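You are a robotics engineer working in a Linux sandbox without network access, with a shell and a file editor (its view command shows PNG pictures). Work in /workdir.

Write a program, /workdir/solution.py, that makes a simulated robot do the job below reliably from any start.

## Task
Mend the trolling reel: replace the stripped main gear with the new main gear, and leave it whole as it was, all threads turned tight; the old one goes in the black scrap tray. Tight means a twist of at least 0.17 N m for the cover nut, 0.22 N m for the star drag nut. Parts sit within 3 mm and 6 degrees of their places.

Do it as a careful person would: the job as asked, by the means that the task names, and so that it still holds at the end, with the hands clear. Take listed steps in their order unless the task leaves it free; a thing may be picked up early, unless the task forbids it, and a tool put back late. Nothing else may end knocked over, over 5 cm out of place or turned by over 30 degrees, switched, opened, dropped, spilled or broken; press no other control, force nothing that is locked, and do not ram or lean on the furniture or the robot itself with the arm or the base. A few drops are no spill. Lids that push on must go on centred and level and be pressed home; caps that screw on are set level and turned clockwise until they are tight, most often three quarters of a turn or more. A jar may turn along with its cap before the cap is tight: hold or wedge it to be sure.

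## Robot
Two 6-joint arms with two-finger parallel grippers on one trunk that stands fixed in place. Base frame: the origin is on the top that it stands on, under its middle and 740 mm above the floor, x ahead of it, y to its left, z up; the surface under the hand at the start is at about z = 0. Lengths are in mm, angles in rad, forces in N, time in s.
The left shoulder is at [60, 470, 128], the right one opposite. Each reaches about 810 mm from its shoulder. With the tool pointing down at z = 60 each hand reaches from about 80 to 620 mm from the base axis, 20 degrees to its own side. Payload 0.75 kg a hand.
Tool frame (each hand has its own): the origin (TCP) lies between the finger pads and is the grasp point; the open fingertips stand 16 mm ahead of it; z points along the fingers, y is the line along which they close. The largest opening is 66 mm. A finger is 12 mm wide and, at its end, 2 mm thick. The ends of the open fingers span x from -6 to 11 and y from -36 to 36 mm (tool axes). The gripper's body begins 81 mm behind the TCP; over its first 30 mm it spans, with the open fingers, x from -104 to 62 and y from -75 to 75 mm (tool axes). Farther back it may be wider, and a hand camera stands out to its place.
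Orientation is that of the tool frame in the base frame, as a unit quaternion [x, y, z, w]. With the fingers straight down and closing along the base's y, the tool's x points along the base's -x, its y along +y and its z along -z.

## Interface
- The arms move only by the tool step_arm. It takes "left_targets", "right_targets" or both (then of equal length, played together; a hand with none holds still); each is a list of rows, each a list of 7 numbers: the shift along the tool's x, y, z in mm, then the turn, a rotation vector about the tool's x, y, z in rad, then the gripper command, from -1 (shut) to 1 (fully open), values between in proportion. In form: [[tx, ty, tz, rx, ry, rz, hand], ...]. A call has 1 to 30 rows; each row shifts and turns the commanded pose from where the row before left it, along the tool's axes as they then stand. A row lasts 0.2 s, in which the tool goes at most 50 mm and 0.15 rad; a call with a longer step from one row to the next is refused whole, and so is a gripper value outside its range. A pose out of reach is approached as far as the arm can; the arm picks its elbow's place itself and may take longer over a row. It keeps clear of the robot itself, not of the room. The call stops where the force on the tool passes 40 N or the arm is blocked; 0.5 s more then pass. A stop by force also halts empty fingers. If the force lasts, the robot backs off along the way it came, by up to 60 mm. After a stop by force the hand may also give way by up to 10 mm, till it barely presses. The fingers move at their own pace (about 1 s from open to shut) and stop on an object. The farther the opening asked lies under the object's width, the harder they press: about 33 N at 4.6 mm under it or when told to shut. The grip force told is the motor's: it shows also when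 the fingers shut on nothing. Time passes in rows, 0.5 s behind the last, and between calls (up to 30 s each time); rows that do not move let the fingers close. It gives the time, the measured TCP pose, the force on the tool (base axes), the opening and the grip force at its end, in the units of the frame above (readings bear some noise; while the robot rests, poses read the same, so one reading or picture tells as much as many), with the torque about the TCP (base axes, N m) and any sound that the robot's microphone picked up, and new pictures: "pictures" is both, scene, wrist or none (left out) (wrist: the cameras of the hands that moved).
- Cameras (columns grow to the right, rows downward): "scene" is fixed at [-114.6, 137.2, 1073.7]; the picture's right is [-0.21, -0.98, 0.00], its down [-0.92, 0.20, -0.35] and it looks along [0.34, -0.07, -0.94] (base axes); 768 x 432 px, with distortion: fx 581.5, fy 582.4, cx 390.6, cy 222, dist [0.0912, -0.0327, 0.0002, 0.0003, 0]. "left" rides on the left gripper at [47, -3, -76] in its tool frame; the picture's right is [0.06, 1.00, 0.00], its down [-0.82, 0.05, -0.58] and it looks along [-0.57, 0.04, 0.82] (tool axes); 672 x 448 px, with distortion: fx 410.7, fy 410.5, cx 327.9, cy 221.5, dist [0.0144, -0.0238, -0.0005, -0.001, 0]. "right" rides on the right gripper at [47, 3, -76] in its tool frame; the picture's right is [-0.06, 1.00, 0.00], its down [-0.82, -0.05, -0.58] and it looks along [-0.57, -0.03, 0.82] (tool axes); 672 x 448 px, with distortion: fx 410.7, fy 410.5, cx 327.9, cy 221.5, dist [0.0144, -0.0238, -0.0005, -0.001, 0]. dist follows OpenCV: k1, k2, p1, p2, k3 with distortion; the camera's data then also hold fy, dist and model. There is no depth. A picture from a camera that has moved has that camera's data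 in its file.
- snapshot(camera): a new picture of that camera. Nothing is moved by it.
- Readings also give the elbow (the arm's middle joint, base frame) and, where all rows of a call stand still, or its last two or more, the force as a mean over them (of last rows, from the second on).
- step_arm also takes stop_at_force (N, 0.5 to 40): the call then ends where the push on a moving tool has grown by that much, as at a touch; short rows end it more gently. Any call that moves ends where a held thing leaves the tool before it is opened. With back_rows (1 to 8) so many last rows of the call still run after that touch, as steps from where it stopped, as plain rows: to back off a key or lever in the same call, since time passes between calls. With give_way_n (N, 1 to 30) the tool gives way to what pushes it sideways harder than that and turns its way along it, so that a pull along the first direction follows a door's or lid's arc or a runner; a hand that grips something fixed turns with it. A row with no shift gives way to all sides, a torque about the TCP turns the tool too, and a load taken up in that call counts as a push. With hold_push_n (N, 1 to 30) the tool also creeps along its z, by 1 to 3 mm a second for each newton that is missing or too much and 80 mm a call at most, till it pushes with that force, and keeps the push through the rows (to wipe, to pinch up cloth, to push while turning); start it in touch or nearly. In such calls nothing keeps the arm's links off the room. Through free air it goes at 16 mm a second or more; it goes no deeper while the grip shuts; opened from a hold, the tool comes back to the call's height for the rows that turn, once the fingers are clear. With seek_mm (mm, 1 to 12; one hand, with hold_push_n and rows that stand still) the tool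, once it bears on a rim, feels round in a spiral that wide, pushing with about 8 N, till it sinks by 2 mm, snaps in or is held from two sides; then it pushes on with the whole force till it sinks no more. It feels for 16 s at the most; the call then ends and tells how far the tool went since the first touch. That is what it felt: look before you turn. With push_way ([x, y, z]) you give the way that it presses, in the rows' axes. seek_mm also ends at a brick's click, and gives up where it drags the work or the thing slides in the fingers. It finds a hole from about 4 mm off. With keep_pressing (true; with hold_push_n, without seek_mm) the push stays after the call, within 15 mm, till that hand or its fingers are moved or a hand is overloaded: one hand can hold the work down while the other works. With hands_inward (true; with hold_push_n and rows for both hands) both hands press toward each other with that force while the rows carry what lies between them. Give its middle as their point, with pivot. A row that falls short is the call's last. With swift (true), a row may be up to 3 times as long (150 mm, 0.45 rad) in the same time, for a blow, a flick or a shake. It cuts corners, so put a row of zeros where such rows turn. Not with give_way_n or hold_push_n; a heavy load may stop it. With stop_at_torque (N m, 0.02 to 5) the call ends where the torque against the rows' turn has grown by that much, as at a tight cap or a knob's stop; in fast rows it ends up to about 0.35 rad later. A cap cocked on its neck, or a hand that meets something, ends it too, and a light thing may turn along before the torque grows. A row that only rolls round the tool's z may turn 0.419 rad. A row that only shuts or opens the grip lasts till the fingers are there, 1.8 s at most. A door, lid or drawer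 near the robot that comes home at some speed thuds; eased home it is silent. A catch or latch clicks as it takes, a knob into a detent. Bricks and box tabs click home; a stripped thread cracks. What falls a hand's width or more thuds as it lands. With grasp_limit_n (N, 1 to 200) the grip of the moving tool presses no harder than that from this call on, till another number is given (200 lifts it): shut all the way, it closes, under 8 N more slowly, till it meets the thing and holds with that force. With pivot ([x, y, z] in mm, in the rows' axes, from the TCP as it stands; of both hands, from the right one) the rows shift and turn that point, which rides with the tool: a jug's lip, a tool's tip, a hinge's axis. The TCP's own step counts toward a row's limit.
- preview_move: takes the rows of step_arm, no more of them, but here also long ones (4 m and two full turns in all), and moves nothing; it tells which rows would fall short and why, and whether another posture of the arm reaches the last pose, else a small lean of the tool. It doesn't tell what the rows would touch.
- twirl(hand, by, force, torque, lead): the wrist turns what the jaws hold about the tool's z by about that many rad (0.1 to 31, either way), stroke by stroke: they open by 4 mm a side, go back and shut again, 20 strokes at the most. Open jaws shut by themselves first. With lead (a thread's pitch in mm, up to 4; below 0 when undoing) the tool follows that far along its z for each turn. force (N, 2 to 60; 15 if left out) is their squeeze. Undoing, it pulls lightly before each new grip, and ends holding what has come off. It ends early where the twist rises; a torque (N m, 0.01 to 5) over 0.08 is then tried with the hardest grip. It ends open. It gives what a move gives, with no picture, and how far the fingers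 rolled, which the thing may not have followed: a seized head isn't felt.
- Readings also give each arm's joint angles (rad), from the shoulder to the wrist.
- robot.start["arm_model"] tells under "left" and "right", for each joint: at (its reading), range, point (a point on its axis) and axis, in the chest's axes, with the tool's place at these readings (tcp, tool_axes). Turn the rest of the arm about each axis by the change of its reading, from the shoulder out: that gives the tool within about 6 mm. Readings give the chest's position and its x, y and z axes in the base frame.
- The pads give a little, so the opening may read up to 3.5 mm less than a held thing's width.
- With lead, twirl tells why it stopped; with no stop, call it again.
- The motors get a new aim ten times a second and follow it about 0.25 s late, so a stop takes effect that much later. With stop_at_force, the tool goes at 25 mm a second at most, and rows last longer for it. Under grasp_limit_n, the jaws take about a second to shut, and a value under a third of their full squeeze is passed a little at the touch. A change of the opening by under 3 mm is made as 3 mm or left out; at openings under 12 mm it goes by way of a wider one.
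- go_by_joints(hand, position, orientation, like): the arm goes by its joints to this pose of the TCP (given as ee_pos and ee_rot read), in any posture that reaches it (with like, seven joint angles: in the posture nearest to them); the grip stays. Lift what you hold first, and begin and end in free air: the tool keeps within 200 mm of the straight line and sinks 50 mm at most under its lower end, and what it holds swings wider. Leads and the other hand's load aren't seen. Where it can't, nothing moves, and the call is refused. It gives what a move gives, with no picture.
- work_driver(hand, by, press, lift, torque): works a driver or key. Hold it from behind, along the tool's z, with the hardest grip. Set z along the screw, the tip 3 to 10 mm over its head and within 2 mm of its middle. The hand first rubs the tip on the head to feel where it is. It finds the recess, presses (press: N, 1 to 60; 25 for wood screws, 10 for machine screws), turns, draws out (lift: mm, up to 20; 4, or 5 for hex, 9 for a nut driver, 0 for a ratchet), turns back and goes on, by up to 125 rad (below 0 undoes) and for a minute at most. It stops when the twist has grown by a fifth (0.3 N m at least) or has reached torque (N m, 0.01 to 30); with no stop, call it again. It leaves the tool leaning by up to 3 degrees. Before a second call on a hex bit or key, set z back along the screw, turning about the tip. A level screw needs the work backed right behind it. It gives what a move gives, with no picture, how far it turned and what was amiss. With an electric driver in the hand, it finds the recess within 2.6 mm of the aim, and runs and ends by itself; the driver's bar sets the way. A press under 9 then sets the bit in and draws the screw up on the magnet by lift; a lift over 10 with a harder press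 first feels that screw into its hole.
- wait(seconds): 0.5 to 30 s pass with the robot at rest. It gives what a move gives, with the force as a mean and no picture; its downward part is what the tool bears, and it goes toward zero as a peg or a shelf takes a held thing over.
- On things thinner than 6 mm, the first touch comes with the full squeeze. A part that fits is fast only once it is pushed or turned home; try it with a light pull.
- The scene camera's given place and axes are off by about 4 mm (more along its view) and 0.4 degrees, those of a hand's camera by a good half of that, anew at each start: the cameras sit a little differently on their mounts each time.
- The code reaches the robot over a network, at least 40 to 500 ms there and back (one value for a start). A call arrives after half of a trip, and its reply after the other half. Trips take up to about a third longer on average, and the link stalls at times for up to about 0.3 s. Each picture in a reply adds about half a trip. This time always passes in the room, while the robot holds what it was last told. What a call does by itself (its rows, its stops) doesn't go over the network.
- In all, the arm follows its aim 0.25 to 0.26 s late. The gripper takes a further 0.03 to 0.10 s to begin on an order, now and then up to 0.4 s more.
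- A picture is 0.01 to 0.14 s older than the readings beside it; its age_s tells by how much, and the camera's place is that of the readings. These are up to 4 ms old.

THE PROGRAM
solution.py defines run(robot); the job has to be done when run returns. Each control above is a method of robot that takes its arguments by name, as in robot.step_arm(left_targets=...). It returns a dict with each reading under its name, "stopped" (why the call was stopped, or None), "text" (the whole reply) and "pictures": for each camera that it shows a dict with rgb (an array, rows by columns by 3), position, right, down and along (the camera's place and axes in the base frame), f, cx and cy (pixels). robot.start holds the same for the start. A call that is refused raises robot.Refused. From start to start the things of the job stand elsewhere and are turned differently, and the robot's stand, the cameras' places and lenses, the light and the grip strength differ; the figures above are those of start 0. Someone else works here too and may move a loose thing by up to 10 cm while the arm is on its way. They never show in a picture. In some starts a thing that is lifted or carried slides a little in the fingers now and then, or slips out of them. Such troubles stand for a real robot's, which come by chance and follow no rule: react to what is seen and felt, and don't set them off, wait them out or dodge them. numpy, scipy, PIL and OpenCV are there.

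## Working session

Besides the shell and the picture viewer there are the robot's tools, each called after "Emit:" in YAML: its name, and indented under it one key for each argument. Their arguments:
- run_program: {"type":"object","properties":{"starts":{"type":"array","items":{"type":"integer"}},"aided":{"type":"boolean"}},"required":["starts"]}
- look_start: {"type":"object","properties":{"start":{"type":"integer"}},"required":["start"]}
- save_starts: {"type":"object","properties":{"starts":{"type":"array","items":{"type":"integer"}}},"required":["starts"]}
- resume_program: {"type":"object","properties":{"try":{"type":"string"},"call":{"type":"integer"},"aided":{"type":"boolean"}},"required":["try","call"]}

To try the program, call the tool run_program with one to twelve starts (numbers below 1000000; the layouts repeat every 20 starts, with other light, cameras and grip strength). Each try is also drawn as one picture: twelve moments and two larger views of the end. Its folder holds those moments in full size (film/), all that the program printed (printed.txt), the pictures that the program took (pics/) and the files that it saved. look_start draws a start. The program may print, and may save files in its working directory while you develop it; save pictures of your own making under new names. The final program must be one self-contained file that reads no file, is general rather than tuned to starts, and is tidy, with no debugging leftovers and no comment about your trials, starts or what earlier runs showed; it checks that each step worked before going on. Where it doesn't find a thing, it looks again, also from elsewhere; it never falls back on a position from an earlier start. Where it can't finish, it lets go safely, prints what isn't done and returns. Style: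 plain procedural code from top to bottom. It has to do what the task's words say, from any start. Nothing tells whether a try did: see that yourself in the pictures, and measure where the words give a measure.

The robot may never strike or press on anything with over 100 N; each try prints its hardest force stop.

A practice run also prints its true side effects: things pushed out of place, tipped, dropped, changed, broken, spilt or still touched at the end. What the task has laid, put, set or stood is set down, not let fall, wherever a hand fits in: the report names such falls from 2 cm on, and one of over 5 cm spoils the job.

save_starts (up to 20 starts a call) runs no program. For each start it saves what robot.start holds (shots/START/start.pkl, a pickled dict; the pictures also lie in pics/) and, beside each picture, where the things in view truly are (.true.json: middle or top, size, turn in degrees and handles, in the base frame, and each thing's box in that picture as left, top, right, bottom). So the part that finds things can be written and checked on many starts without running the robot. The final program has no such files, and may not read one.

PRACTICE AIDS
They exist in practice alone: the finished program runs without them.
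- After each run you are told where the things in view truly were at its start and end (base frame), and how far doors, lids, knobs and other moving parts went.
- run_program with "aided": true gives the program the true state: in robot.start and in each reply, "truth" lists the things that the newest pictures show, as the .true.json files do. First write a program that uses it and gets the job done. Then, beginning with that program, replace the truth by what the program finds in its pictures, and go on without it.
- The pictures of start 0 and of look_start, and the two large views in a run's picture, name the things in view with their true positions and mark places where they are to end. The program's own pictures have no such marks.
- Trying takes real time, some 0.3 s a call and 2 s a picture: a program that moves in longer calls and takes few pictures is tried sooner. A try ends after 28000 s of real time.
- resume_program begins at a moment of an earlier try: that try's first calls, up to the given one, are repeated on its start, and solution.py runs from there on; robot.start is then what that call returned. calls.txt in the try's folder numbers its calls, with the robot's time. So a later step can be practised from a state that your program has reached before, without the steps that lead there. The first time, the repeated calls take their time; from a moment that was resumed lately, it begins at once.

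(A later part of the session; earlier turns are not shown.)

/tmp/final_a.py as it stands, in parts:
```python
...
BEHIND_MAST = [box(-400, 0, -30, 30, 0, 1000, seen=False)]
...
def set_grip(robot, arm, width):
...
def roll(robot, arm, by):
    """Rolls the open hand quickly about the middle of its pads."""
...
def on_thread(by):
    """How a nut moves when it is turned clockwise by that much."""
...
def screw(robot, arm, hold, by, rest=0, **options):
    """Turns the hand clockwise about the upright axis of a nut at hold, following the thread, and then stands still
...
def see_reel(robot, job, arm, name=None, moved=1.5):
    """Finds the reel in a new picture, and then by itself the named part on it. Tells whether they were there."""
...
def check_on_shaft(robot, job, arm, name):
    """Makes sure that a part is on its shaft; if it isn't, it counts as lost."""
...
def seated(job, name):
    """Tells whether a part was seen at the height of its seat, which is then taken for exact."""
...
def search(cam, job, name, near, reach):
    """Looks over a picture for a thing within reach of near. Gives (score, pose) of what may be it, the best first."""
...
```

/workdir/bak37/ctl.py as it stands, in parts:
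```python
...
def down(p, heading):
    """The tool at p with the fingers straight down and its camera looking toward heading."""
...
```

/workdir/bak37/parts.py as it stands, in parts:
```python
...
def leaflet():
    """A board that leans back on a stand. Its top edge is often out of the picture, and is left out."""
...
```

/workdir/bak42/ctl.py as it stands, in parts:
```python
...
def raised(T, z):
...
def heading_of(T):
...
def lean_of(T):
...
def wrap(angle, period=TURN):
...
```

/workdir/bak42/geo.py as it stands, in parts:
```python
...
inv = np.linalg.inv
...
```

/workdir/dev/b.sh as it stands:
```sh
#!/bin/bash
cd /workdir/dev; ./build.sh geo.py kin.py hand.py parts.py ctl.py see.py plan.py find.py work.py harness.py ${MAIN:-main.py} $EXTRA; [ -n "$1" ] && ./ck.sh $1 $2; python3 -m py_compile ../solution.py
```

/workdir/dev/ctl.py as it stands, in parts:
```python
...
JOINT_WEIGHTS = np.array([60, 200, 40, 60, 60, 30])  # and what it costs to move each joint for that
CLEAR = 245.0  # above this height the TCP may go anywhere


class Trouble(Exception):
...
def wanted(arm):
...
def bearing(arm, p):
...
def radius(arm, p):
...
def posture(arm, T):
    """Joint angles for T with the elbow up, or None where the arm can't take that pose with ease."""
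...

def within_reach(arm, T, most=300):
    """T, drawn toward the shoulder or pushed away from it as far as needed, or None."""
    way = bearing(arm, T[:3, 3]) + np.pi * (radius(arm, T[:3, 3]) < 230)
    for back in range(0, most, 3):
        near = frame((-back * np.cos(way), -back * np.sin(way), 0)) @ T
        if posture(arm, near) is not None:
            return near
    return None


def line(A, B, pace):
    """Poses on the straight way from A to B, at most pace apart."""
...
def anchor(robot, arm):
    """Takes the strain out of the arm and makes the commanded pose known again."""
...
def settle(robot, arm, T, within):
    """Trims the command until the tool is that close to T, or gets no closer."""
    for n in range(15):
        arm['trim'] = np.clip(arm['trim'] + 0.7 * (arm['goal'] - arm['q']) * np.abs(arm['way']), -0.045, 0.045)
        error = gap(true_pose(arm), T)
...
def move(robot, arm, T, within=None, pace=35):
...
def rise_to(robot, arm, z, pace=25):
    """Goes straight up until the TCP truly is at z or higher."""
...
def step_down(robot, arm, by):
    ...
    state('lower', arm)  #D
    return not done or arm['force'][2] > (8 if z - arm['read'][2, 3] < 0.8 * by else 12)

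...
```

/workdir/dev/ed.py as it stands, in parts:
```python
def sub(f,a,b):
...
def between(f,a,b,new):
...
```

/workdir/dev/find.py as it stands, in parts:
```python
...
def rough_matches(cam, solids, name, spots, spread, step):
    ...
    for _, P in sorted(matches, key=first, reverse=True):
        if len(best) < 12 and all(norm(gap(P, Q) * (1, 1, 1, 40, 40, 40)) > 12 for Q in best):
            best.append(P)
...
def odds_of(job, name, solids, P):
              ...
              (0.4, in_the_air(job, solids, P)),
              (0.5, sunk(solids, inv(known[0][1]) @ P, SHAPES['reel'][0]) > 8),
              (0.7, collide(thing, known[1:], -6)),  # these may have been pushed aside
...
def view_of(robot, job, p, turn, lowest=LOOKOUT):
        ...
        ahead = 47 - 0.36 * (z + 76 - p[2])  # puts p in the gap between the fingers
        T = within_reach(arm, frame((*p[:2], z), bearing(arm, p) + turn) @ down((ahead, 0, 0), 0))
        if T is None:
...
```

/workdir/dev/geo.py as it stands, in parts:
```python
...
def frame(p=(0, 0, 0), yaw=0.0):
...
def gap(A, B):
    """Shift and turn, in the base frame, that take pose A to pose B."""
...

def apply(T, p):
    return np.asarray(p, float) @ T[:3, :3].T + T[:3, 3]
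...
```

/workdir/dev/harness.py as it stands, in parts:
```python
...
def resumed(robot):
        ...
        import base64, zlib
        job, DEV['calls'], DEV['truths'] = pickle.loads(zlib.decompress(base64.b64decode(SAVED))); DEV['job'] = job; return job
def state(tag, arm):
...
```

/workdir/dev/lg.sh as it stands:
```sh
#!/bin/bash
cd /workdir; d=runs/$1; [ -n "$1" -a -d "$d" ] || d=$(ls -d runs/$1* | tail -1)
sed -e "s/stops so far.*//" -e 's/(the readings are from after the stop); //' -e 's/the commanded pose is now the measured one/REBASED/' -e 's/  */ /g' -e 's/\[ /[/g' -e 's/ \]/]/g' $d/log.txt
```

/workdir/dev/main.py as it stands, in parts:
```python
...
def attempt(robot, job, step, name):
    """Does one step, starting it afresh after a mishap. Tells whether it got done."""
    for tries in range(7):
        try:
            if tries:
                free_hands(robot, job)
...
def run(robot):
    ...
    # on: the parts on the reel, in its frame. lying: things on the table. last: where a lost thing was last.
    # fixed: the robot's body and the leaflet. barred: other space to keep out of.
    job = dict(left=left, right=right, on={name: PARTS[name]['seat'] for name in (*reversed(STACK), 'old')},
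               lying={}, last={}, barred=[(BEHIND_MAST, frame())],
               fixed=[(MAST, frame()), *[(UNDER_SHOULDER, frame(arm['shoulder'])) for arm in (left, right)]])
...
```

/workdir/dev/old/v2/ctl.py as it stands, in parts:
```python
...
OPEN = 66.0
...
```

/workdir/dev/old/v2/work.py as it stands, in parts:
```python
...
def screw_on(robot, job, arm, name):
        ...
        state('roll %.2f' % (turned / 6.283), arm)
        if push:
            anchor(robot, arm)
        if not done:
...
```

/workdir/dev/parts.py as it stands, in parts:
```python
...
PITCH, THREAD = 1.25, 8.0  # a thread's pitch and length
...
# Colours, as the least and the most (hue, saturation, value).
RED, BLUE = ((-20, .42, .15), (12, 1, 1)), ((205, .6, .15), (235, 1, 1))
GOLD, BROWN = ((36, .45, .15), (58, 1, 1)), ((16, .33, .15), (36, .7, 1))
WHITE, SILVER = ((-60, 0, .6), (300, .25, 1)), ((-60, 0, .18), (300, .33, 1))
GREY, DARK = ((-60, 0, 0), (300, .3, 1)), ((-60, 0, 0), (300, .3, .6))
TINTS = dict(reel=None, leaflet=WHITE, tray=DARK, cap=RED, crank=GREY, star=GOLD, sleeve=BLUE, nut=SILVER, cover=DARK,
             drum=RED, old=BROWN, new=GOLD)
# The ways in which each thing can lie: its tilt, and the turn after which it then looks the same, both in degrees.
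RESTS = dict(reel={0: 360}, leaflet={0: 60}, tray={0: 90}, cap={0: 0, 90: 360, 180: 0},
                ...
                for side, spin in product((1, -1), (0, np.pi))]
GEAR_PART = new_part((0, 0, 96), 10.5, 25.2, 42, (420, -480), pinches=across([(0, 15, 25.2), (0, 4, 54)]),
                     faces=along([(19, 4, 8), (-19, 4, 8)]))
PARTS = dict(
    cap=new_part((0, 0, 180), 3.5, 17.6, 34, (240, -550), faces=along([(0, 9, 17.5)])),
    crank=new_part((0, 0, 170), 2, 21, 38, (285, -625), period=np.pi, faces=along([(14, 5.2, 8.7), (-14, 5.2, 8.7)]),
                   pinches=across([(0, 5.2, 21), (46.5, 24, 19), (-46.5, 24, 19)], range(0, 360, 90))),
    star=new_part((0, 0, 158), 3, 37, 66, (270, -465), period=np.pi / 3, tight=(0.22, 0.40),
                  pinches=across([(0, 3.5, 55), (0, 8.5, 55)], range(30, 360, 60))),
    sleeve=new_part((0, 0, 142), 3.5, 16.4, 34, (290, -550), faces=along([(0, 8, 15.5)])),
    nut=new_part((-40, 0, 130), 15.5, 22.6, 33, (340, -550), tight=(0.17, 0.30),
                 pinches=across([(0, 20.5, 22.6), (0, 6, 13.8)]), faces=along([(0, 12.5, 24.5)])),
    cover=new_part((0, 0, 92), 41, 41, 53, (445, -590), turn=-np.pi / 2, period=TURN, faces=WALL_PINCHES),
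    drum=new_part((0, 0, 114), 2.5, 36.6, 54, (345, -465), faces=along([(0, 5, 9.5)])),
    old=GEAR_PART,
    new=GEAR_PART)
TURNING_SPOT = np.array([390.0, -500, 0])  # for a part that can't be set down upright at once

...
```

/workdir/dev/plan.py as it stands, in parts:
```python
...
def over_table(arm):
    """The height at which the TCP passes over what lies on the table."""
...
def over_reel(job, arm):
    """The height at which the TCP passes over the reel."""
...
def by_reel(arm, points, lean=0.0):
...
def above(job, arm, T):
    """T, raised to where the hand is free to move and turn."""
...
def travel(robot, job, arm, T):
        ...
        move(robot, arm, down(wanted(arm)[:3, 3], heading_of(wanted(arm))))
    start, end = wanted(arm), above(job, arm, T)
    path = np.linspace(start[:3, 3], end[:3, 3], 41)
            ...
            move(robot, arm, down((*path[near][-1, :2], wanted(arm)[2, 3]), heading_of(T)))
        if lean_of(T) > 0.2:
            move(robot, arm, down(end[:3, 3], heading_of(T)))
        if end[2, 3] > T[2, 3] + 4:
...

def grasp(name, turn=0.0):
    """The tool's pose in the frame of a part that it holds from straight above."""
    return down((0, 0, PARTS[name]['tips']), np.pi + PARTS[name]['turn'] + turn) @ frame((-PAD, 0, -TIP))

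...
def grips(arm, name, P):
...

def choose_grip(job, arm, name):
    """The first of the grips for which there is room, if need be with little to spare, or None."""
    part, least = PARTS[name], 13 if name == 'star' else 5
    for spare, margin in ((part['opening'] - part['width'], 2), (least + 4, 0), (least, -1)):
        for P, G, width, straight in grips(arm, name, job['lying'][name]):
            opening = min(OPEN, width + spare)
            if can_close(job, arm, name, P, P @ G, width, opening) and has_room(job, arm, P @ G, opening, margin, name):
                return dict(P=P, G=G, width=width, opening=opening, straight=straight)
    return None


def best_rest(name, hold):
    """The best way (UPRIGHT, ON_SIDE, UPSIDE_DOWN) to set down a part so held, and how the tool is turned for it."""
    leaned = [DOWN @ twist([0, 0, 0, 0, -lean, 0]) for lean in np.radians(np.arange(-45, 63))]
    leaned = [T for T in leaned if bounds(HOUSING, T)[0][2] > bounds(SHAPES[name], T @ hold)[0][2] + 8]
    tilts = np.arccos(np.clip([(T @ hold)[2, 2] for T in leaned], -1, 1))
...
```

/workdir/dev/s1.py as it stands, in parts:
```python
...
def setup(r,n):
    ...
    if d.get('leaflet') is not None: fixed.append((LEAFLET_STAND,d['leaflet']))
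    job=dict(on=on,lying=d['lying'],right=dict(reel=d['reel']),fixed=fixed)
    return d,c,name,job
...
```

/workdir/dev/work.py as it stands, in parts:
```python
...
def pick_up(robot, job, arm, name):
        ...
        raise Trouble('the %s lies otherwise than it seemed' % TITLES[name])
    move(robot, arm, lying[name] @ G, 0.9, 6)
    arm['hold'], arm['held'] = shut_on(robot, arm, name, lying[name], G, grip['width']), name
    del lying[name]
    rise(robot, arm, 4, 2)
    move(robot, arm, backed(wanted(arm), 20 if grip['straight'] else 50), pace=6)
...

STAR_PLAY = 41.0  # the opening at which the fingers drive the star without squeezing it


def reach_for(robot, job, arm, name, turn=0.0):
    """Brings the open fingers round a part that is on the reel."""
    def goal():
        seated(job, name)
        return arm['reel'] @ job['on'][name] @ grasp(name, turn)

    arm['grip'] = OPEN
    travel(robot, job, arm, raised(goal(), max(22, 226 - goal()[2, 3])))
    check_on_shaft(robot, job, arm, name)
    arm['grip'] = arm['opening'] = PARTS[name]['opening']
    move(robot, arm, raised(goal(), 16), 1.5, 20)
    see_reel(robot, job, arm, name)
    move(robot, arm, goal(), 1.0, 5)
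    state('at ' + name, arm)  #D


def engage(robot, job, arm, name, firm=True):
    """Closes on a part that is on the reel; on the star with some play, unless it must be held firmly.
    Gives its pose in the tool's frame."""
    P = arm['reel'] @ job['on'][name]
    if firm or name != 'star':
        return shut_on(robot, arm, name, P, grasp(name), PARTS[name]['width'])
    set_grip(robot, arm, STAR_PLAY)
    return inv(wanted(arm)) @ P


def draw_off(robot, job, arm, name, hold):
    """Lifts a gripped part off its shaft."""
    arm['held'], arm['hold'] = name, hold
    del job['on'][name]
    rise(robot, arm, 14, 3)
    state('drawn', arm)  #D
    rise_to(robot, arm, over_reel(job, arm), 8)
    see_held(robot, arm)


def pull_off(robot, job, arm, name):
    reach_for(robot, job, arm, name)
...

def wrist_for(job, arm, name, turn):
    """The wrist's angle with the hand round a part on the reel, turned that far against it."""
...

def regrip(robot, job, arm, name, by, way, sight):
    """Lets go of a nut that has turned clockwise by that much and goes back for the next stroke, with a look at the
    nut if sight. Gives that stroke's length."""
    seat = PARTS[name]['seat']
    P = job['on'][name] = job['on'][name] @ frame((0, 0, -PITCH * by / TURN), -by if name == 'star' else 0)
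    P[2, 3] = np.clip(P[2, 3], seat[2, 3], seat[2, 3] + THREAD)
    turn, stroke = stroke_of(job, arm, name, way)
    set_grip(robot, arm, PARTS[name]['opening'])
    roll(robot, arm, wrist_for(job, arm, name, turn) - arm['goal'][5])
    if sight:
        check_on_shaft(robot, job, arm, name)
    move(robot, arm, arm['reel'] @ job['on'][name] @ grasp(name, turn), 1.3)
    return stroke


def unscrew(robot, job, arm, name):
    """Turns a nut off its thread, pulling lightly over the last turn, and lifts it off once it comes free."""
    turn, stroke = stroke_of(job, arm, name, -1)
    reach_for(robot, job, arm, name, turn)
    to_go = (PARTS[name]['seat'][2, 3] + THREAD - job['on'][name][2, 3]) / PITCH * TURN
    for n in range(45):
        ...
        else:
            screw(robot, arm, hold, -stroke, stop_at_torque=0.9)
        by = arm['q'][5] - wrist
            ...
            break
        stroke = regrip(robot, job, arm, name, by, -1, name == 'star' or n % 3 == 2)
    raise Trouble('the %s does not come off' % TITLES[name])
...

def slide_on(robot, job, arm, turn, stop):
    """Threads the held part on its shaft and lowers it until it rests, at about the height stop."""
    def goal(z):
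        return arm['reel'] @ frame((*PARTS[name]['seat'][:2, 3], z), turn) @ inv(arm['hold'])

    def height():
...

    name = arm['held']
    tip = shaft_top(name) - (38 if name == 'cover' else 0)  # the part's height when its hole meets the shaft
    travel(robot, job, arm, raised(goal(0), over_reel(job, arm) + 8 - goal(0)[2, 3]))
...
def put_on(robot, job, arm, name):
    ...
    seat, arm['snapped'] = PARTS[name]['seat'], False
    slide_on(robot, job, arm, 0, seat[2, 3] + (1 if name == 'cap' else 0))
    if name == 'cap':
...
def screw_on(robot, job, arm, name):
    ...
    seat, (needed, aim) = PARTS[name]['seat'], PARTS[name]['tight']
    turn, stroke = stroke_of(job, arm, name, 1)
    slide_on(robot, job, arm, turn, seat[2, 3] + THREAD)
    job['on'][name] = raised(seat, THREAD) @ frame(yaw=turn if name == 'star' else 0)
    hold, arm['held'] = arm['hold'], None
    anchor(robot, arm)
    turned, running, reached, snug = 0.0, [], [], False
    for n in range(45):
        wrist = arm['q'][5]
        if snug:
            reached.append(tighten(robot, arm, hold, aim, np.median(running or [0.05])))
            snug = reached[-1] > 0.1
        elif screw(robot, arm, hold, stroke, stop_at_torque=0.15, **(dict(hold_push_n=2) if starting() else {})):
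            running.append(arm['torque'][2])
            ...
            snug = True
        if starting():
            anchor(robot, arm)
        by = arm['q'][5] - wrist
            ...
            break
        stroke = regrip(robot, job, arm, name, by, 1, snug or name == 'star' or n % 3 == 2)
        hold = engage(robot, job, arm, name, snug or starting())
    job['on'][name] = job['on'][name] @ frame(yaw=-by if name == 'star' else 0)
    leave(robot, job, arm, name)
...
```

View /workdir/v/a.png

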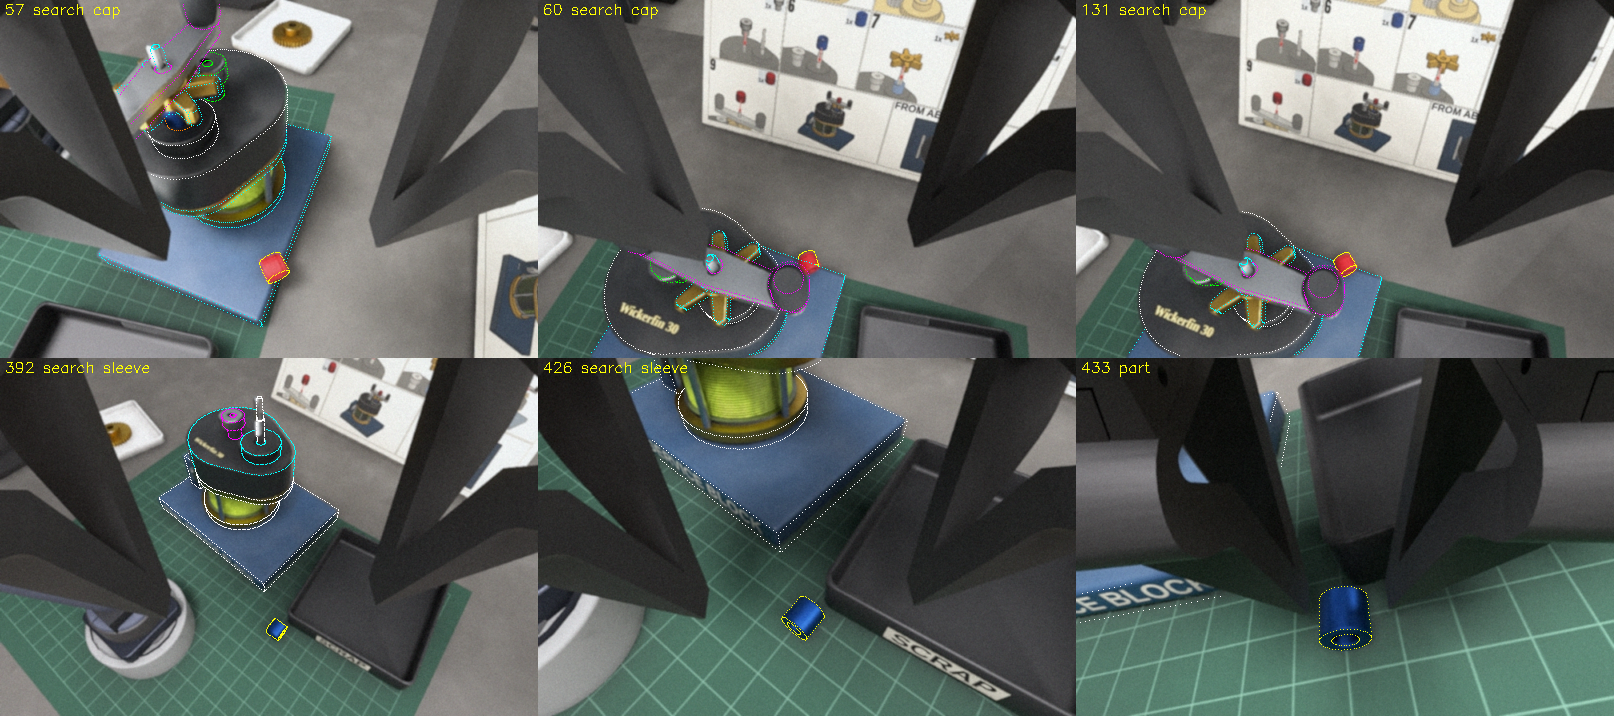

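```bash
cd /workdir/runs/043_start144; ls | grep -v cam_ | head -20; sed -n 431,440p calls.txt | cut -c1-420; grep -a "^\[436\]" log.txt | cut -c1-600; ls film
```

```text
calls.txt
ck_0013.pkl
ck_0015.pkl
ck_0022.pkl
ck_0229.pkl
ck_0262.pkl
ck_0353.pkl
film
film.png
log.txt
pics
printed.txt
solution.py
431 666.6 s step_arm
432 667.4 s step_arm
433 667.4 s snapshot
434 669.0 s step_arm
435 669.8 s step_arm
436 670.9 s step_arm
437 672.2 s go_by_joints
438 673.0 s go_by_joints
439 673.8 s step_arm
440 674.5 s step_arm
[436] STOP pad [  84.6 -110.7    5.3] z [ 8.8 14.5] lag [ 2.9  6.9 -1.9  1.1  0.4 -0.7] w 25.7 F [-1.1 -2.8  5.4] [-0.05  0.16  0.01] roll 1.83 stops so far: 1, the hardest at 43 N stopped in row 1 (right hand): the force on the tool passed its limit at 43 N (the readings are from after the stop); the commanded pose is now the measured one
[436] TROUBLE the right hand has met something [  85.49 -115.35   22.74]
00_0s.png
01_60s.png
02_80s.png
03_119s.png
04_156s.png
05_216s.png
06_269s.png
07_371s.png
08_461s.png
09_638s.png
10_746s.png
11_840s.png
```

```bash
cd /workdir/dev; python3 - <<'E'
import cv2,numpy as np
ims=[cv2.imread('/workdir/runs/043_start144/film/'+f) for f in ('09_638s.png','10_746s.png','11_840s.png')]
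print([i.shape for i in ims])
cv2.imwrite('/workdir/v/a.png',np.hstack(ims))
E
./lg.sh 043_start144 | awk -F'[][]' '$2>=452 && $2<=464' | cut -c1-200
```

```text
[(400, 640, 3), (400, 640, 3), (400, 640, 3)]
[452] tray 0.86 [0.19 0.03 0.13 0. 0. 0.05] [171.49 -173.22 -3.39] ([176.0, -176.0, 15.0], -85.0, 0)
[452] GRIP right sleeve False lean 8.0 25.4
[456] part sleeve 0.74 [0.4 0.08 -1.01 -0.01 0.93 0.43] [76.62 -109.02 5.85]
[458] settle 1 [-1.05 1.02 0.93 0.19 0.1 0.35]
[459] part sleeve 0.76 [-0.14 0.29 1.31 -0.28 -0.72 -0.07] [76.48 -108.72 7.15]
[463] STOP pad [85.8 -111.1 5.] z [8.4 14.] lag [1.5 9.2 -1.7 1.7 0.4 -0.2] w 25.5 F [-0.5 -4.6 4.9] [0.02 0.13 0.03] roll 1.8 
[463] TROUBLE the right hand has met something [86.84 -115.64 22.46]
```

View /workdir/v/a.png

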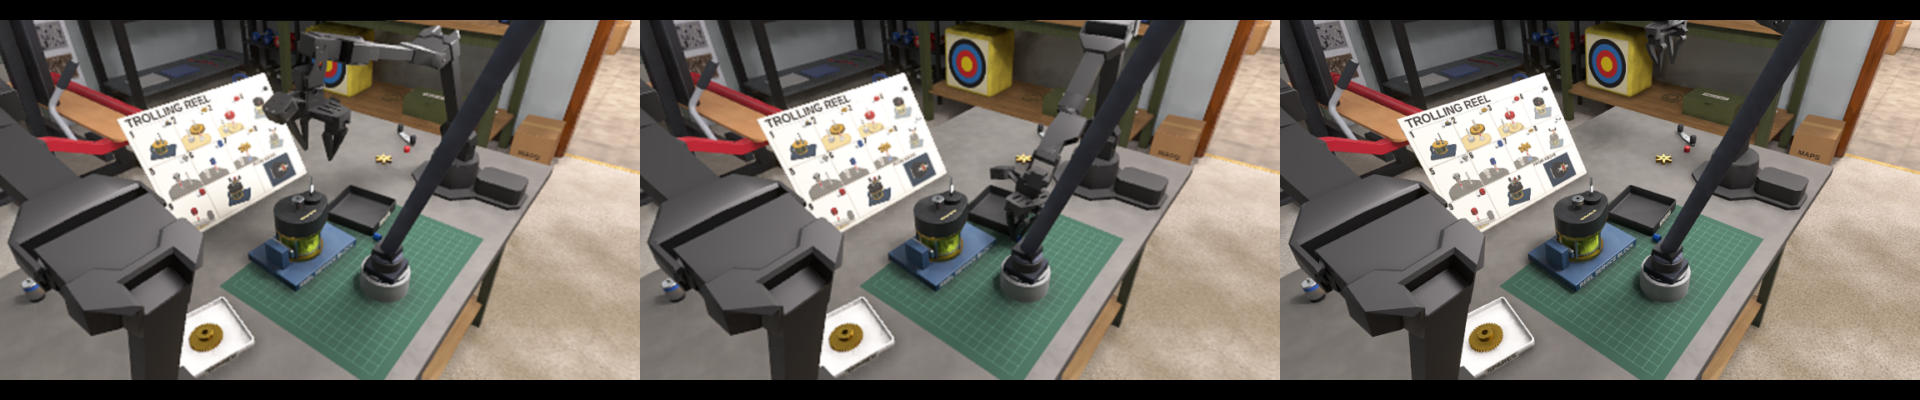

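```bash
cd /workdir/dev; python3 - <<'E'
import glob,re,numpy as np,collections
R=collections.defaultdict(list)
for f in sorted(glob.glob('/workdir/runs/0[2-4]*/log.txt')):
    if int(f.split('/')[-2][:3])<29: continue
    for l in open(f):
        m=re.match(r'\[\d+\] (at|over tip|grip)\b.* F \[([^\]]*)\]',l)
        if m: R[m[1]].append([float(x) for x in m[2].split()])
for k,v in R.items():
    v=np.array(v); print(k,len(v),np.percentile(v[:,2],[0,1,50,99,99.8,100]).round(1))
E
grep -a "met something\|stopped on its way" ../runs/0[34]*/log.txt | cut -c1-150
```

```text
at 325 [-4.7 -4.2  1.9  4.   5.3  6.3]
grip 2071 [-10.8  -3.9   0.5  10.4  20.5  30.6]
over tip 171 [-5.8 -5.  -0.1  3.9  4.   4. ]
../runs/030_start7/log.txt:[24] TROUBLE the right hand was stopped on its way [ -62.09 -478.48  254.22]
../runs/030_start7/log.txt:[34] TROUBLE the right hand was stopped on its way [  62.21 -470.16  267.03]
../runs/030_start7/log.txt:[44] TROUBLE the right hand was stopped on its way [  75.46 -468.65  266.89]
../runs/030_start7/log.txt:[54] TROUBLE the right hand was stopped on its way [  78.56 -468.45  266.79]
../runs/030_start7/log.txt:[64] TROUBLE the right hand was stopped on its way [  80.91 -467.75  265.78]
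../runs/030_start8/log.txt:[57] TROUBLE the right hand was stopped on its way [ 227.63 -411.47   42.56]
../runs/030_start8/log.txt:[78] TROUBLE the right hand has met something [ 226.95 -410.96   41.35]
../runs/043_start144/log.txt:[436] TROUBLE the right hand has met something [  85.49 -115.35   22.74]
../runs/043_start144/log.txt:[463] TROUBLE the right hand has met something [  86.84 -115.64   22.46]
../runs/043_start144/log.txt:[490] TROUBLE the right hand has met something [  85.91 -112.31   22.81]
../runs/043_start144/log.txt:[517] TROUBLE the right hand has met something [  87.59 -112.41   22.74]
../runs/043_start144/log.txt:[546] TROUBLE the right hand has met something [  86.52 -111.37   22.49]
```

```bash
cd /workdir; rm -rf bak43; mkdir bak43; cp dev/{geo,kin,hand,parts,ctl,see,plan,find,work,harness,main}.py bak43/; cd dev; cat ed.py; cat > /tmp/e1.py <<'E'
import sys; sys.path.insert(0,'/workdir/dev')
from ed import *
# --- reach and settle
between('ctl.py','def within_reach','def line(','''def within_reach(arm, T, most=300):
    """T, moved toward or away from the shoulder and rolled off the wrist's stop as far as needed, or None."""
    way = bearing(arm, T[:3, 3]) + np.pi * (radius(arm, T[:3, 3]) < 230)
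    for back, spin in product(range(0, most, 3), (0, 0.25, -0.25)):
        near = frame((-back * np.cos(way), -back * np.sin(way), 0)) @ T @ frame(yaw=spin)
        if posture(arm, near) is not None:
            return near
    return None


''')
sub('ctl.py','''    """Trims the command until the tool is that close to T, or gets no closer."""
    for n in range(15):
''','''    """Trims the command until the tool is that close to T, gets no closer, or bears on something."""
    for n in range(15):
        if arm['force'][2] > BEARING:
            state('BEARS', arm)  #D
            anchor(robot, arm)
            return
''')
sub('ctl.py','''CLEAR = 245.0  # above this height the TCP may go anywhere
''','''CLEAR = 245.0  # above this height the TCP may go anywhere
BEARING = 12.0  # the upward force (N) from which the tool surely bears on something
''')
sub('ctl.py',"0.8 * by else 12)","0.8 * by else BEARING)")
# --- colours and spots
between('parts.py',"RED, BLUE =","# The ways in which",'''RED, BLUE = ((-20, .42, .15), (12, 1, 1)), ((205, .6, .15), (235, 1, 1))
GOLD, BRASS, BROWN = ((33, .45, .15), (62, 1, 1)), ((33, .57, .1), (60, 1, 1)), ((16, .28, .15), (45, .6, 1))
WHITE, SILVER = ((-60, 0, .6), (300, .25, 1)), ((-60, 0, .18), (300, .33, 1))
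GREY, DARK = ((-60, 0, 0), (300, .3, 1)), ((-60, 0, 0), (300, .3, .6))
TINTS = dict(reel=None, leaflet=WHITE, tray=DARK, cap=RED, crank=GREY, star=GOLD, sleeve=BLUE, nut=SILVER, cover=DARK,
             drum=RED, old=BROWN, new=BRASS)
''')
for a,b in (('(240, -550)','(240, -545)'),('(285, -625)','(290, -475)'),('(270, -465)','(265, -615)'),('(290, -550)','(290, -545)'),('(340, -550)','(340, -545)'),('(345, -465)','(340, -615)'),('(445, -590)','(450, -580)'),('(420, -480)','(420, -470)'),('[390.0, -500, 0]','[410.0, -490, 0]')):
    sub('parts.py',a,b)
sub('find.py',"SHAPES['reel'][0]) > 8)","SHAPES['reel'][0]) > 4.5)")
# --- travel low
between('plan.py','''    start, end = wanted(arm), above(job, arm, T)''','''        if lean_of(T) > 0.2:
            move(robot, arm, down(end''','''    end = above(job, arm, T)
    path = np.linspace(wanted(arm)[:3, 3], end[:3, 3], 41)
    near = by_reel(arm, path)
    if norm((path[-1] - path[0])[:2]) > 25 or lean_of(T) > 0.2:
        rise_to(robot, arm, over_table(arm))
        if near.any() and not near[0] and path[0, 2] < over_reel(job, arm):
            move(robot, arm, down((*path[near][0, :2], over_reel(job, arm)), heading_of(T)))
        if near.any():
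            rise_to(robot, arm, over_reel(job, arm))
        if near.any() and not near[-1]:
            move(robot, arm, down((*path[near][-1, :2], wanted(arm)[2, 3]), heading_of(T)))
''')
# --- strokes
sub('plan.py','''def grasp(name, turn=0.0):''','''def grasp(name):''')
sub('plan.py',"np.pi + PARTS[name]['turn'] + turn)","np.pi + PARTS[name]['turn'])")
between('work.py',"STAR_PLAY = ","def engage(",'''STAR_PLAY = 41.0  # the opening at which the fingers drive the star without squeezing it
WRIST_SWING = 2.7  # how far the wrist may roll to either side
NUT_SWING = 0.9  # and how far the hand may turn round the cover nut, beside the main shaft


def wrist_for(arm, name, P):
    """The wrist's angle with the hand round a part that is at P on the reel."""
    return wrap(bearing(arm, apply(arm['reel'], P[:3, 3])) - heading_of(arm['reel'] @ P @ grasp(name)))


def wound_back(arm, name, P, way):
    """The pose P of a nut on the reel, turned to one that looks the same and at which a stroke begins.
    way: 1 to do the nut up, -1 to undo it."""
    if name == 'nut':
        return frame(P[:3, 3], way * NUT_SWING)
    notch = PARTS[name]['period']
    return P @ frame(yaw=way * notch * np.floor((WRIST_SWING + way * wrist_for(arm, name, P)) / notch))


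def stroke(arm, name, way):
    """How far the hand, wound back, can turn a nut clockwise."""
    return way * 2 * NUT_SWING if name == 'nut' else way * WRIST_SWING - arm['goal'][5]


def reach_for(robot, job, arm, name):
    """Brings the open fingers round a part that is on the reel."""
    def goal():
        seated(job, name)
        if PARTS[name]['tight']:
            job['on'][name] = wound_back(arm, name, job['on'][name], -1)
        return arm['reel'] @ job['on'][name] @ grasp(name)

    arm['grip'] = OPEN
    travel(robot, job, arm, raised(goal(), max(22, 226 - goal()[2, 3])))
    check_on_shaft(robot, job, arm, name)
    arm['grip'] = arm['opening'] = PARTS[name]['opening']
    move(robot, arm, raised(goal(), 16), 1.5, 20)
    see_reel(robot, job, arm, name)
    move(robot, arm, goal(), 1.0, 5)
    state('at ' + name, arm)  #D


''')
E
echo
```

```text
def sub(f,a,b):
    s=open(f).read(); assert s.count(a)==1,(f,s.count(a),a); open(f,'w').write(s.replace(a,b))
def between(f,a,b,new):
    s=open(f).read(); i=s.index(a); j=s.index(b,i+1) if b else len(s); open(f,'w').write(s[:i]+new+s[j:])
```

```bash
cd /workdir/dev; cat >> /tmp/e1.py <<'E'
between('work.py',"def wrist_for(job, arm, name, turn):","def unscrew(",'''def regrip(robot, job, arm, name, by, way, sight):
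    """Lets go of a nut that has turned clockwise by that much and goes back for the next stroke, with a look at the
    nut if sight."""
    on, lowest = job['on'], PARTS[name]['seat'][2, 3]
    on[name] = wound_back(arm, name, on[name] @ on_thread(by), way)
    on[name][2, 3] = np.clip(on[name][2, 3], lowest, lowest + THREAD)
    set_grip(robot, arm, PARTS[name]['opening'])
    roll(robot, arm, wrist_for(arm, name, on[name]) - arm['goal'][5])
    if sight:
        check_on_shaft(robot, job, arm, name)
        on[name] = wound_back(arm, name, on[name], way)
    move(robot, arm, arm['reel'] @ on[name] @ grasp(name), 1.3)


''')
sub('work.py','''    turn, stroke = stroke_of(job, arm, name, -1)
    reach_for(robot, job, arm, name, turn)
''','''    reach_for(robot, job, arm, name)
''')
sub('work.py',"screw(robot, arm, hold, -stroke, stop_at_torque=0.9)","screw(robot, arm, hold, stroke(arm, name, -1), stop_at_torque=0.9)")
sub('work.py',"        stroke = regrip(robot, job, arm, name, by, -1,","        regrip(robot, job, arm, name, by, -1,")
sub('work.py',"        stroke = regrip(robot, job, arm, name, by, 1,","        regrip(robot, job, arm, name, by, 1,")
sub('work.py','''def slide_on(robot, job, arm, turn, stop):
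    """Threads the held part on its shaft and lowers it until it rests, at about the height stop."""
    def goal(z):
        return arm['reel'] @ frame((*PARTS[name]['seat'][:2, 3], z), turn) @ inv(arm['hold'])
''','''def slide_on(robot, job, arm, rest):
    """Threads the held part on its shaft and lowers it until it bears, at about the pose rest on the reel."""
    def goal(z):
        return arm['reel'] @ raised(rest, z - stop) @ inv(arm['hold'])
''')
sub('work.py','''    name = arm['held']
    tip = shaft_top''','''    name, stop = arm['held'], rest[2, 3]
    tip = shaft_top''')
sub('work.py',"slide_on(robot, job, arm, 0, seat[2, 3] + (1 if name == 'cap' else 0))","slide_on(robot, job, arm, raised(seat, 1 if name == 'cap' else 0))")
sub('work.py','''    turn, stroke = stroke_of(job, arm, name, 1)
    slide_on(robot, job, arm, turn, seat[2, 3] + THREAD)
    job['on'][name] = raised(seat, THREAD) @ frame(yaw=turn if name == 'star' else 0)
    hold, arm['held'] = arm['hold'], None
''','''    start = wound_back(arm, name, raised(seat, THREAD), 1)
    slide_on(robot, job, arm, start)
    job['on'][name], hold, arm['held'] = start, arm['hold'], None
''')
sub('work.py','''        wrist = arm['q'][5]
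        if snug:''','''        wrist, push = arm['q'][5], dict(hold_push_n=2) if starting() else {}
        if snug:''')
sub('work.py',"screw(robot, arm, hold, stroke, stop_at_torque=0.15, **(dict(hold_push_n=2) if starting() else {})):","screw(robot, arm, hold, stroke(arm, name, 1), stop_at_torque=0.15, **push):")
sub('work.py','''        if starting():
            anchor''','''        if push:
            anchor''')
sub('work.py',"frame(yaw=-by if name == 'star' else 0)","frame(yaw=-by)")
# --- other views and other grips after a mishap
sub('work.py','''    move(robot, arm, lying[name] @ G, 0.9, 6)
    arm['hold'], arm['held'] = shut_on(robot, arm, name, lying[name], G, grip['width']), name
    del lying[name]
''','''    job['failed'].append(lying[name] @ G)  # until it has proved good
    move(robot, arm, lying[name] @ G, 0.9, 6)
    arm['hold'], arm['held'] = shut_on(robot, arm, name, lying[name], G, grip['width']), name
    del lying[name], job['failed'][-1]
''')
between('plan.py',"def choose_grip(","def best_rest(",'''def choose_grip(job, arm, name):
    """The first of the grips that has not failed and for which there is room, if need be with little to spare,
    or None."""
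    part, least = PARTS[name], 13 if name == 'star' else 5
    for spare, margin in ((part['opening'] - part['width'], 2), (least + 4, 0), (least, -1)):
        for P, G, width, straight in grips(arm, name, job['lying'][name]):
            T, opening = P @ G, min(OPEN, width + spare)
            if (all(distance(T, other) > 8 for other in job['failed'])
                    and can_close(job, arm, name, P, T, width, opening)
                    and has_room(job, arm, T, opening, margin, name)):
                return dict(P=P, G=G, width=width, opening=opening, straight=straight)
    return None


''')
sub('geo.py','''def apply(T, p):''','''def distance(A, B):
    """How far apart two poses are, a turn counting as the way that it takes a point 40 mm off."""
    return norm(gap(A, B) * (1, 1, 1, 40, 40, 40))


def apply(T, p):''')
sub('find.py',"all(norm(gap(P, Q) * (1, 1, 1, 40, 40, 40)) > 12 for Q in best)","all(distance(P, Q) > 12 for Q in best)")
sub('find.py',"bearing(arm, p) + turn) @","bearing(arm, p) + turn + job['veer']) @")
sub('main.py','''    for tries in range(7):
        try:
''','''    job['failed'] = []
    for tries in range(7):
        job['veer'] = 0.25 * tries * (-1) ** tries
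        try:
''')
sub('main.py','''    # fixed: the robot's body and the leaflet. barred: other space to keep out of.
''','''    # fixed: the robot's body and the leaflet. barred: other space to keep out of.
    # failed: the grips that went wrong in this step. veer: by how much the views are turned, anew for each try.
''')
sub('main.py',"lying={}, last={}, barred=[(BEHIND_MAST, frame())],","lying={}, last={}, failed=[], veer=0.0, barred=[(BEHIND_MAST, frame())],")
E
python3 /tmp/e1.py && python3 final.py /tmp/final_test.py && grep -n "grasp(.*,\|stroke_of" *.py | grep -v "^[a-z][0-9]" | head; cat c4.py | head -30; cat rs.py
```

```text
lines 1886 longest 120 dupes set() unused ['run']
plan.py:108:            yield P @ frame(yaw=turn), grasp(name), part['width'], True
work.py:129:        return shut_on(robot, arm, name, P, grasp(name), PARTS[name]['width'])
work.py:160:    move(robot, arm, arm['reel'] @ on[name] @ grasp(name), 1.3)
from vw import *
import ctl; ctl.dbg=lambda *a:None
from plan import *
import time
class R: pass
def mkjob(n):
    r=R(); r.start=pickle.load(open(f'/workdir/shots/{n}/start.pkl','rb'))
    d=json.load(open(f'/workdir/shots/{n}/pics/000_scene.true.json')); d=[v for v in d.values() if isinstance(v,list)][0]
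    g={t['name']:t for t in d if 'centre' in t}; F=lambda t,z=0:frame((*t['centre'][:2],z),np.radians(t['yaw']))
    job=dict(on={n:p['seat'] for n,p in PARTS.items() if n!='new'},lying=dict(tray=F(g['black scrap tray'])),last={},right=new_arm(r,'right'),left=new_arm(r,'left'))
    for s in('left','right'): job[s]['reel']=F(g['trolling reel'])@frame((30,0,0))
    job['barred']=[(BEHIND_MAST,frame())]; job['fixed']=[(MAST,frame()),(UNDER_SHOULDER,frame(job['left']['shoulder'])),(UNDER_SHOULDER,frame(job['right']['shoulder'])),(LEAFLET_STAND,F(g.get('gear change leaflet',dict(centre=(520,-80),yaw=-90)))@frame(yaw=np.pi/2)@frame((-96.5,0,0)))]; job['new']=F(g['new main gear'],4)
    return job
def at(arm,T): arm['q']=arm['goal']=posture(arm,within_reach(arm,T))
def take(job,arm,name,g):
    at(arm,g['P']@g['G']); arm['held'],arm['hold'],arm['opening']=name,inv(g['G']),g['opening']; job['lying'].pop(name,0)
def put(job,arm,spot,reach,margin):
    T,p=choose_place(job,arm,spot,reach,margin); name=arm['held']; job['lying'][name]=settled(name,T@arm['hold']); arm['held']=None; return T,p
if __name__=='__main__':
  for n in range(20):
    job=mkjob(n); r,l=job['right'],job['left']; out=[]; t0=time.time()
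    for name in 'cap crank star sleeve nut cover drum old'.split():
        take(job,r,name,dict(P=r['reel']@job['on'].pop(name),G=grasp(name),opening=PARTS[name]['opening']))
        s=PARTS[name]['spot'] if name!='old' else job['lying']['tray'][:3,3]+(0,0,4)
        T,p=put(job,r,s,*((150,7) if name!='old' else (20,1)))
        tn=wrap(heading_of(T)-bearing(r,p))
        if np.abs(p-s).max()>0 or abs(tn)>.01: out.append((name,(p-s)[:2].tolist(),round(float(tn),1)))
    job['lying']['new']=job['new']
    g=choose_grip(job,l,'new'); out.append((g['straight'],round(float(wrap(heading_of(g['P']@g['G'])-bearing(l,g['P'][:3,3]))),1))); take(job,l,'new',g)
    c=apply(l['reel'],(-30,0,0)); s=np.array([c[0]+130,0,0]); T,p=put(job,l,s,250,7); out.append(('hand',(p-c)[:2].round().tolist(),round(float(heading_of(T)),1)))
# resumes after a loss: the last checkpoint's state, without the lost part
_resumed = resumed
def resumed(robot):
    job = _resumed(robot); name, at, DEV['calls'] = LOST
    job['on'].pop(name, None); job['lying'].pop(name, None); job['last'][name] = np.array(at, float)
    for arm in (job['left'], job['right']):
        note(arm, robot.start); arm['aim'], arm['goal'], arm['held'], arm['grip'] = arm['read'], arm['q'], None, OPEN
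    free_hands(robot, job); find_reel_again(robot, job); find_tray_again(robot, job)
    del STEPS[job['done'] + MORE:]
    return job
MORE = 1
def new_arm(robot, side): return dict(shoulder=np.zeros(3))
```

```bash
cd /workdir/dev; export OMP_NUM_THREADS=1; sed -i "s/,last={},right=/,last={},failed=[],veer=0,right=/" c4.py; sed -i "s/fixed=fixed)/fixed=fixed,failed=[],veer=0)/" s1.py; sed -i "s/job = _resumed(robot); name/job = _resumed(robot); job.update(failed=[], veer=0.0); name/" rs.py; sed -i "s/DEV\['job'\] = job; return job/DEV['job'] = job; job.setdefault('failed', []); job.setdefault('veer', 0.0); return job/" harness.py; (python3 c4.py > /tmp/c4.txt 2>&1 &) ; python3 s9.py 043_start143:{688,690,693,695,697,700,703} 043_start144:60 2>&1 | grep -A2 "^043"; cat /tmp/c4.txt
```

```text
043_start143:688 [162.0, 12.0, 105.0] [ -1.   4. 106.] cam [131. -81. 353.]
   0.21 [158.   8. 110.] [  3.   0. 112.] 3 sunk -80.8 1.0
   0.10 [154.  -2. 102.] [ 14.  -3. 103.] 178 sunk -72.3 0.7
--
043_start143:690 [162.0, 12.0, 105.0] [ -1.   4. 106.] cam [251. -23. 351.]
   0.22 [160.  10. 110.] [  1.   2. 111.] 2 sunk -80.4 1.0
   0.18 [164.  10. 105.] [  0.   6. 106.] 171 sunk -73.1 0.7
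--
043_start143:693 [162.0, 12.0, 105.0] [ -1.   4. 106.] cam [191. -48. 276.]
   0.33 [158.  11. 103.] [  0.  -0. 105.] 1 sunk -74.2 1.0
   0.19 [176.   5. 117.] [  4.  18. 119.] 92 sunk -70.7 1.0
--
043_start143:695 [162.0, 12.0, 105.0] [ -1.   4. 106.] cam [ 98. -20. 279.]
   0.33 [158.  11. 102.] [ -0.   0. 104.] 1 sunk -73.2 1.0
   0.19 [149.  18. 117.] [ -5. -10. 119.] 90 sunk -70.8 1.0
--
043_start143:697 [162.0, 12.0, 105.0] [ -1.   4. 106.] cam [139. -53. 276.]
   0.37 [158.  11. 104.] [  0.  -0. 105.] 0 sunk -75.2 1.0
   0.24 [153.   1. 118.] [ 11.  -4. 120.] 91 sunk -71.6 1.0
--
043_start143:700 [162.0, 12.0, 105.0] [ -1.   4. 106.] cam [ 58.  28. 350.]
   0.25 [157.  10. 108.] [  1.  -1. 110.] 3 sunk -78.7 1.0
   0.13 [149.   6. 102.] [  7.  -8. 104.] 177 sunk -72.7 0.7
--
043_start143:703 [162.0, 12.0, 105.0] [ -1.   4. 106.] cam [211.  43. 349.]
   0.21 [159.  12. 108.] [ -0.   1. 109.] 1 sunk -78.6 1.0
   0.11 [162.  13. 105.] [ -2.   3. 107.] 177 sunk -75.8 0.7
--
043_start144:60 [264.0, -40.0, 32.0] [30. 75. 32.] cam [143. -75. 362.]
   0.38 [259. -41.  30.] [31. 70. 31.] 4 sunk -0.3 1.0
   0.30 [261. -41.  30.] [31. 72. 31.] 93 sunk -0.3 1.0
0 (True, 0.0) ('hand', [130.0, 14.0], -1.4) ('new', True, 0.3) ('cover', True, 0.1) 1s
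1 (True, 0.0) ('hand', [130.0, 94.0], -1.0) ('cover', True, 0.1) 1s
2 (True, 0.0) ('hand', [130.0, 43.0], -1.1) ('cover', True, 0.1) 1s
3 (True, 0.0) ('hand', [130.0, -41.0], -1.5) ('new', True, 0.3) ('cover', True, 0.1) 1s
4 (True, 0.0) ('hand', [130.0, -25.0], -1.1) ('cover', True, 0.1) 1s
5 (True, 0.0) ('hand', [130.0, 65.0], -1.1) ('cover', True, 0.1) 1s
6 (True, 0.0) ('hand', [130.0, -22.0], -1.7) ('new', True, 0.3) ('cover', True, 0.1) 1s
7 (True, 0.0) ('hand', [130.0, -7.0], -1.5) ('new', True, 0.3) ('cover', True, 0.1) 1s
8 (True, 0.0) ('hand', [130.0, 63.0], -1.3) ('cover', True, 0.1) 1s
9 (True, 0.0) ('hand', [130.0, -36.0], -1.1) ('cover', True, 0.1) 1s
10 (True, 0.0) ('hand', [130.0, 54.0], -1.1) ('cover', True, 0.1) 1s
11 (True, 0.0) ('hand', [130.0, -29.0], -1.3) ('new', True, 0.3) ('cover', True, 0.1) 1s
12 (True, 0.0) ('hand', [130.0, 61.0], -1.1) ('cover', True, 0.1) 1s
13 (True, 0.0) ('hand', [130.0, -6.0], -1.3) ('new', True, 0.3) ('cover', True, 0.1) 1s
14 (True, 0.0) ('hand', [130.0, 53.0], -1.0) ('cover', True, 0.1) 1s
15 (True, 0.0) ('hand', [130.0, -12.0], -1.0) ('cover', True, 0.1) 1s
16 (True, 0.0) ('hand', [130.0, 9.0], -1.0) ('cover', True, 0.1) 1s
17 (True, 0.0) ('hand', [130.0, -27.0], -1.2) ('new', True, 0.3) ('cover', True, 0.1) 2s
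18 (True, 0.0) ('hand', [130.0, 68.0], -1.1) ('cover', True, 0.1) 1s
19 (True, 0.0) ('hand', [130.0, 13.0], -1.1) ('cover', True, 0.1) 1s
```

```bash
cd /workdir/dev; export OMP_NUM_THREADS=1; cat > h2.py <<'E'
from s1 import *
import os,re
OLD=((36, .45, .15), (58, 1, 1))
part=int(sys.argv[1])
runs=[rd for rd in sorted(glob.glob('/workdir/runs/0[2-4]*')) if int(os.path.basename(rd)[:3])>=29 and os.path.exists(rd+'/log.txt')]
for rd in runs[part::2]:
    r=os.path.basename(rd)
    calls=re.findall(r'\[(\d+)\] search new',open(rd+'/log.txt').read())[:2]
    out=[]
    for n in calls:
        try: d,c,name,job=setup(r,n)
        except Exception as e: continue
        t=d['truths'].get(N['new'])
        for nm,tint in (('new',OLD),('new',BRASS),('old',BROWN)):
            TINTS[nm]=tint
            jb=dict(job,lying={k:v for k,v in job['lying'].items() if k!='old'})
            f=search(c,jb,nm,d['near'],d['reach'])
            at=[s for s,P in f if norm(mid(nm,P)[:2]-t['centre'][:2])<25]; other=[s for s,P in f if norm(mid(nm,P)[:2]-t['centre'][:2])>=25]
            out.append('%.2f/%.2f'%(max(at,default=0),max(other,default=0)))
        out.append('|')
    if out: print(r,*out,flush=True)
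E
python3 h2.py 0 > /tmp/h0.txt 2>&1 & python3 h2.py 1 > /tmp/h1.txt 2>&1; wait; sort /tmp/h0.txt /tmp/h1.txt
```

```text
032_start7 0.42/0.25 0.52/0.28 0.00/0.12 | 0.25/0.00 0.14/0.00 0.14/0.01 |
032_start8 0.59/0.00 0.59/0.00 0.00/0.07 | 0.46/0.00 0.39/0.00 0.20/0.00 |
032_start9 0.54/0.12 0.47/0.00 0.00/0.39 | 0.24/0.00 0.24/0.00 0.04/0.00 |
033_start101 0.60/0.09 0.48/0.06 0.00/0.07 | 0.47/0.00 0.40/0.00 0.32/0.01 |
033_start102 0.56/0.05 0.54/0.00 0.00/0.26 | 0.27/0.00 0.27/0.00 0.03/0.00 |
033_start104 0.54/0.10 0.54/0.00 0.00/0.09 | 0.44/0.00 0.42/0.00 0.00/0.00 |
033_start106 0.57/0.00 0.57/0.00 0.00/0.47 | 0.06/0.07 0.06/0.07 0.00/0.01 |
033_start111 0.46/0.18 0.35/0.19 0.00/0.39 | 0.27/0.07 0.27/0.00 0.05/0.00 |
033_start112 0.59/0.00 0.59/0.00 0.00/0.08 | 0.46/0.00 0.39/0.00 0.28/0.04 |
033_start113 0.00/0.12 0.00/0.10 0.00/0.53 | 0.00/0.12 0.00/0.07 0.00/0.07 |
033_start114 0.57/0.10 0.48/0.00 0.00/0.11 | 0.48/0.00 0.41/0.00 0.01/0.00 |
036_start127 0.42/0.28 0.42/0.38 0.00/0.50 | 0.43/0.00 0.41/0.00 0.31/0.04 |
036_start128 0.55/0.14 0.51/0.00 0.00/0.53 | 0.44/0.00 0.39/0.09 0.33/0.00 |
036_start129 0.46/0.15 0.46/0.15 0.00/0.40 | 0.43/0.00 0.38/0.00 0.32/0.02 |
036_start130 0.59/0.10 0.50/0.00 0.00/0.47 | 0.38/0.00 0.36/0.00 0.31/0.04 |
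036_start132 0.56/0.17 0.56/0.00 0.00/0.46 | 0.51/0.00 0.46/0.00 0.14/0.03 |
037_start133 0.61/0.00 0.61/0.00 0.00/0.12 | 0.40/0.00 0.38/0.00 0.02/0.01 |
037_start134 0.57/0.16 0.57/0.14 0.00/0.46 | 0.46/0.00 0.39/0.00 0.27/0.00 |
037_start135 0.59/0.00 0.57/0.00 0.00/0.46 | 0.48/0.00 0.39/0.00 0.33/0.01 |
037_start136 0.48/0.48 0.34/0.39 0.00/0.44 | 0.45/0.00 0.43/0.00 0.16/0.02 |
043_start139 0.58/0.00 0.58/0.00 0.00/0.46 | 0.47/0.00 0.38/0.00 0.33/0.00 |
043_start140 0.59/0.11 0.57/0.00 0.00/0.51 | 0.52/0.00 0.47/0.00 0.20/0.03 |
043_start141 0.58/0.16 0.58/0.00 0.00/0.47 | 0.52/0.00 0.47/0.00 0.20/0.01 |
043_start142 0.57/0.16 0.52/0.00 0.00/0.44 | 0.52/0.00 0.52/0.00 0.02/0.02 |
```

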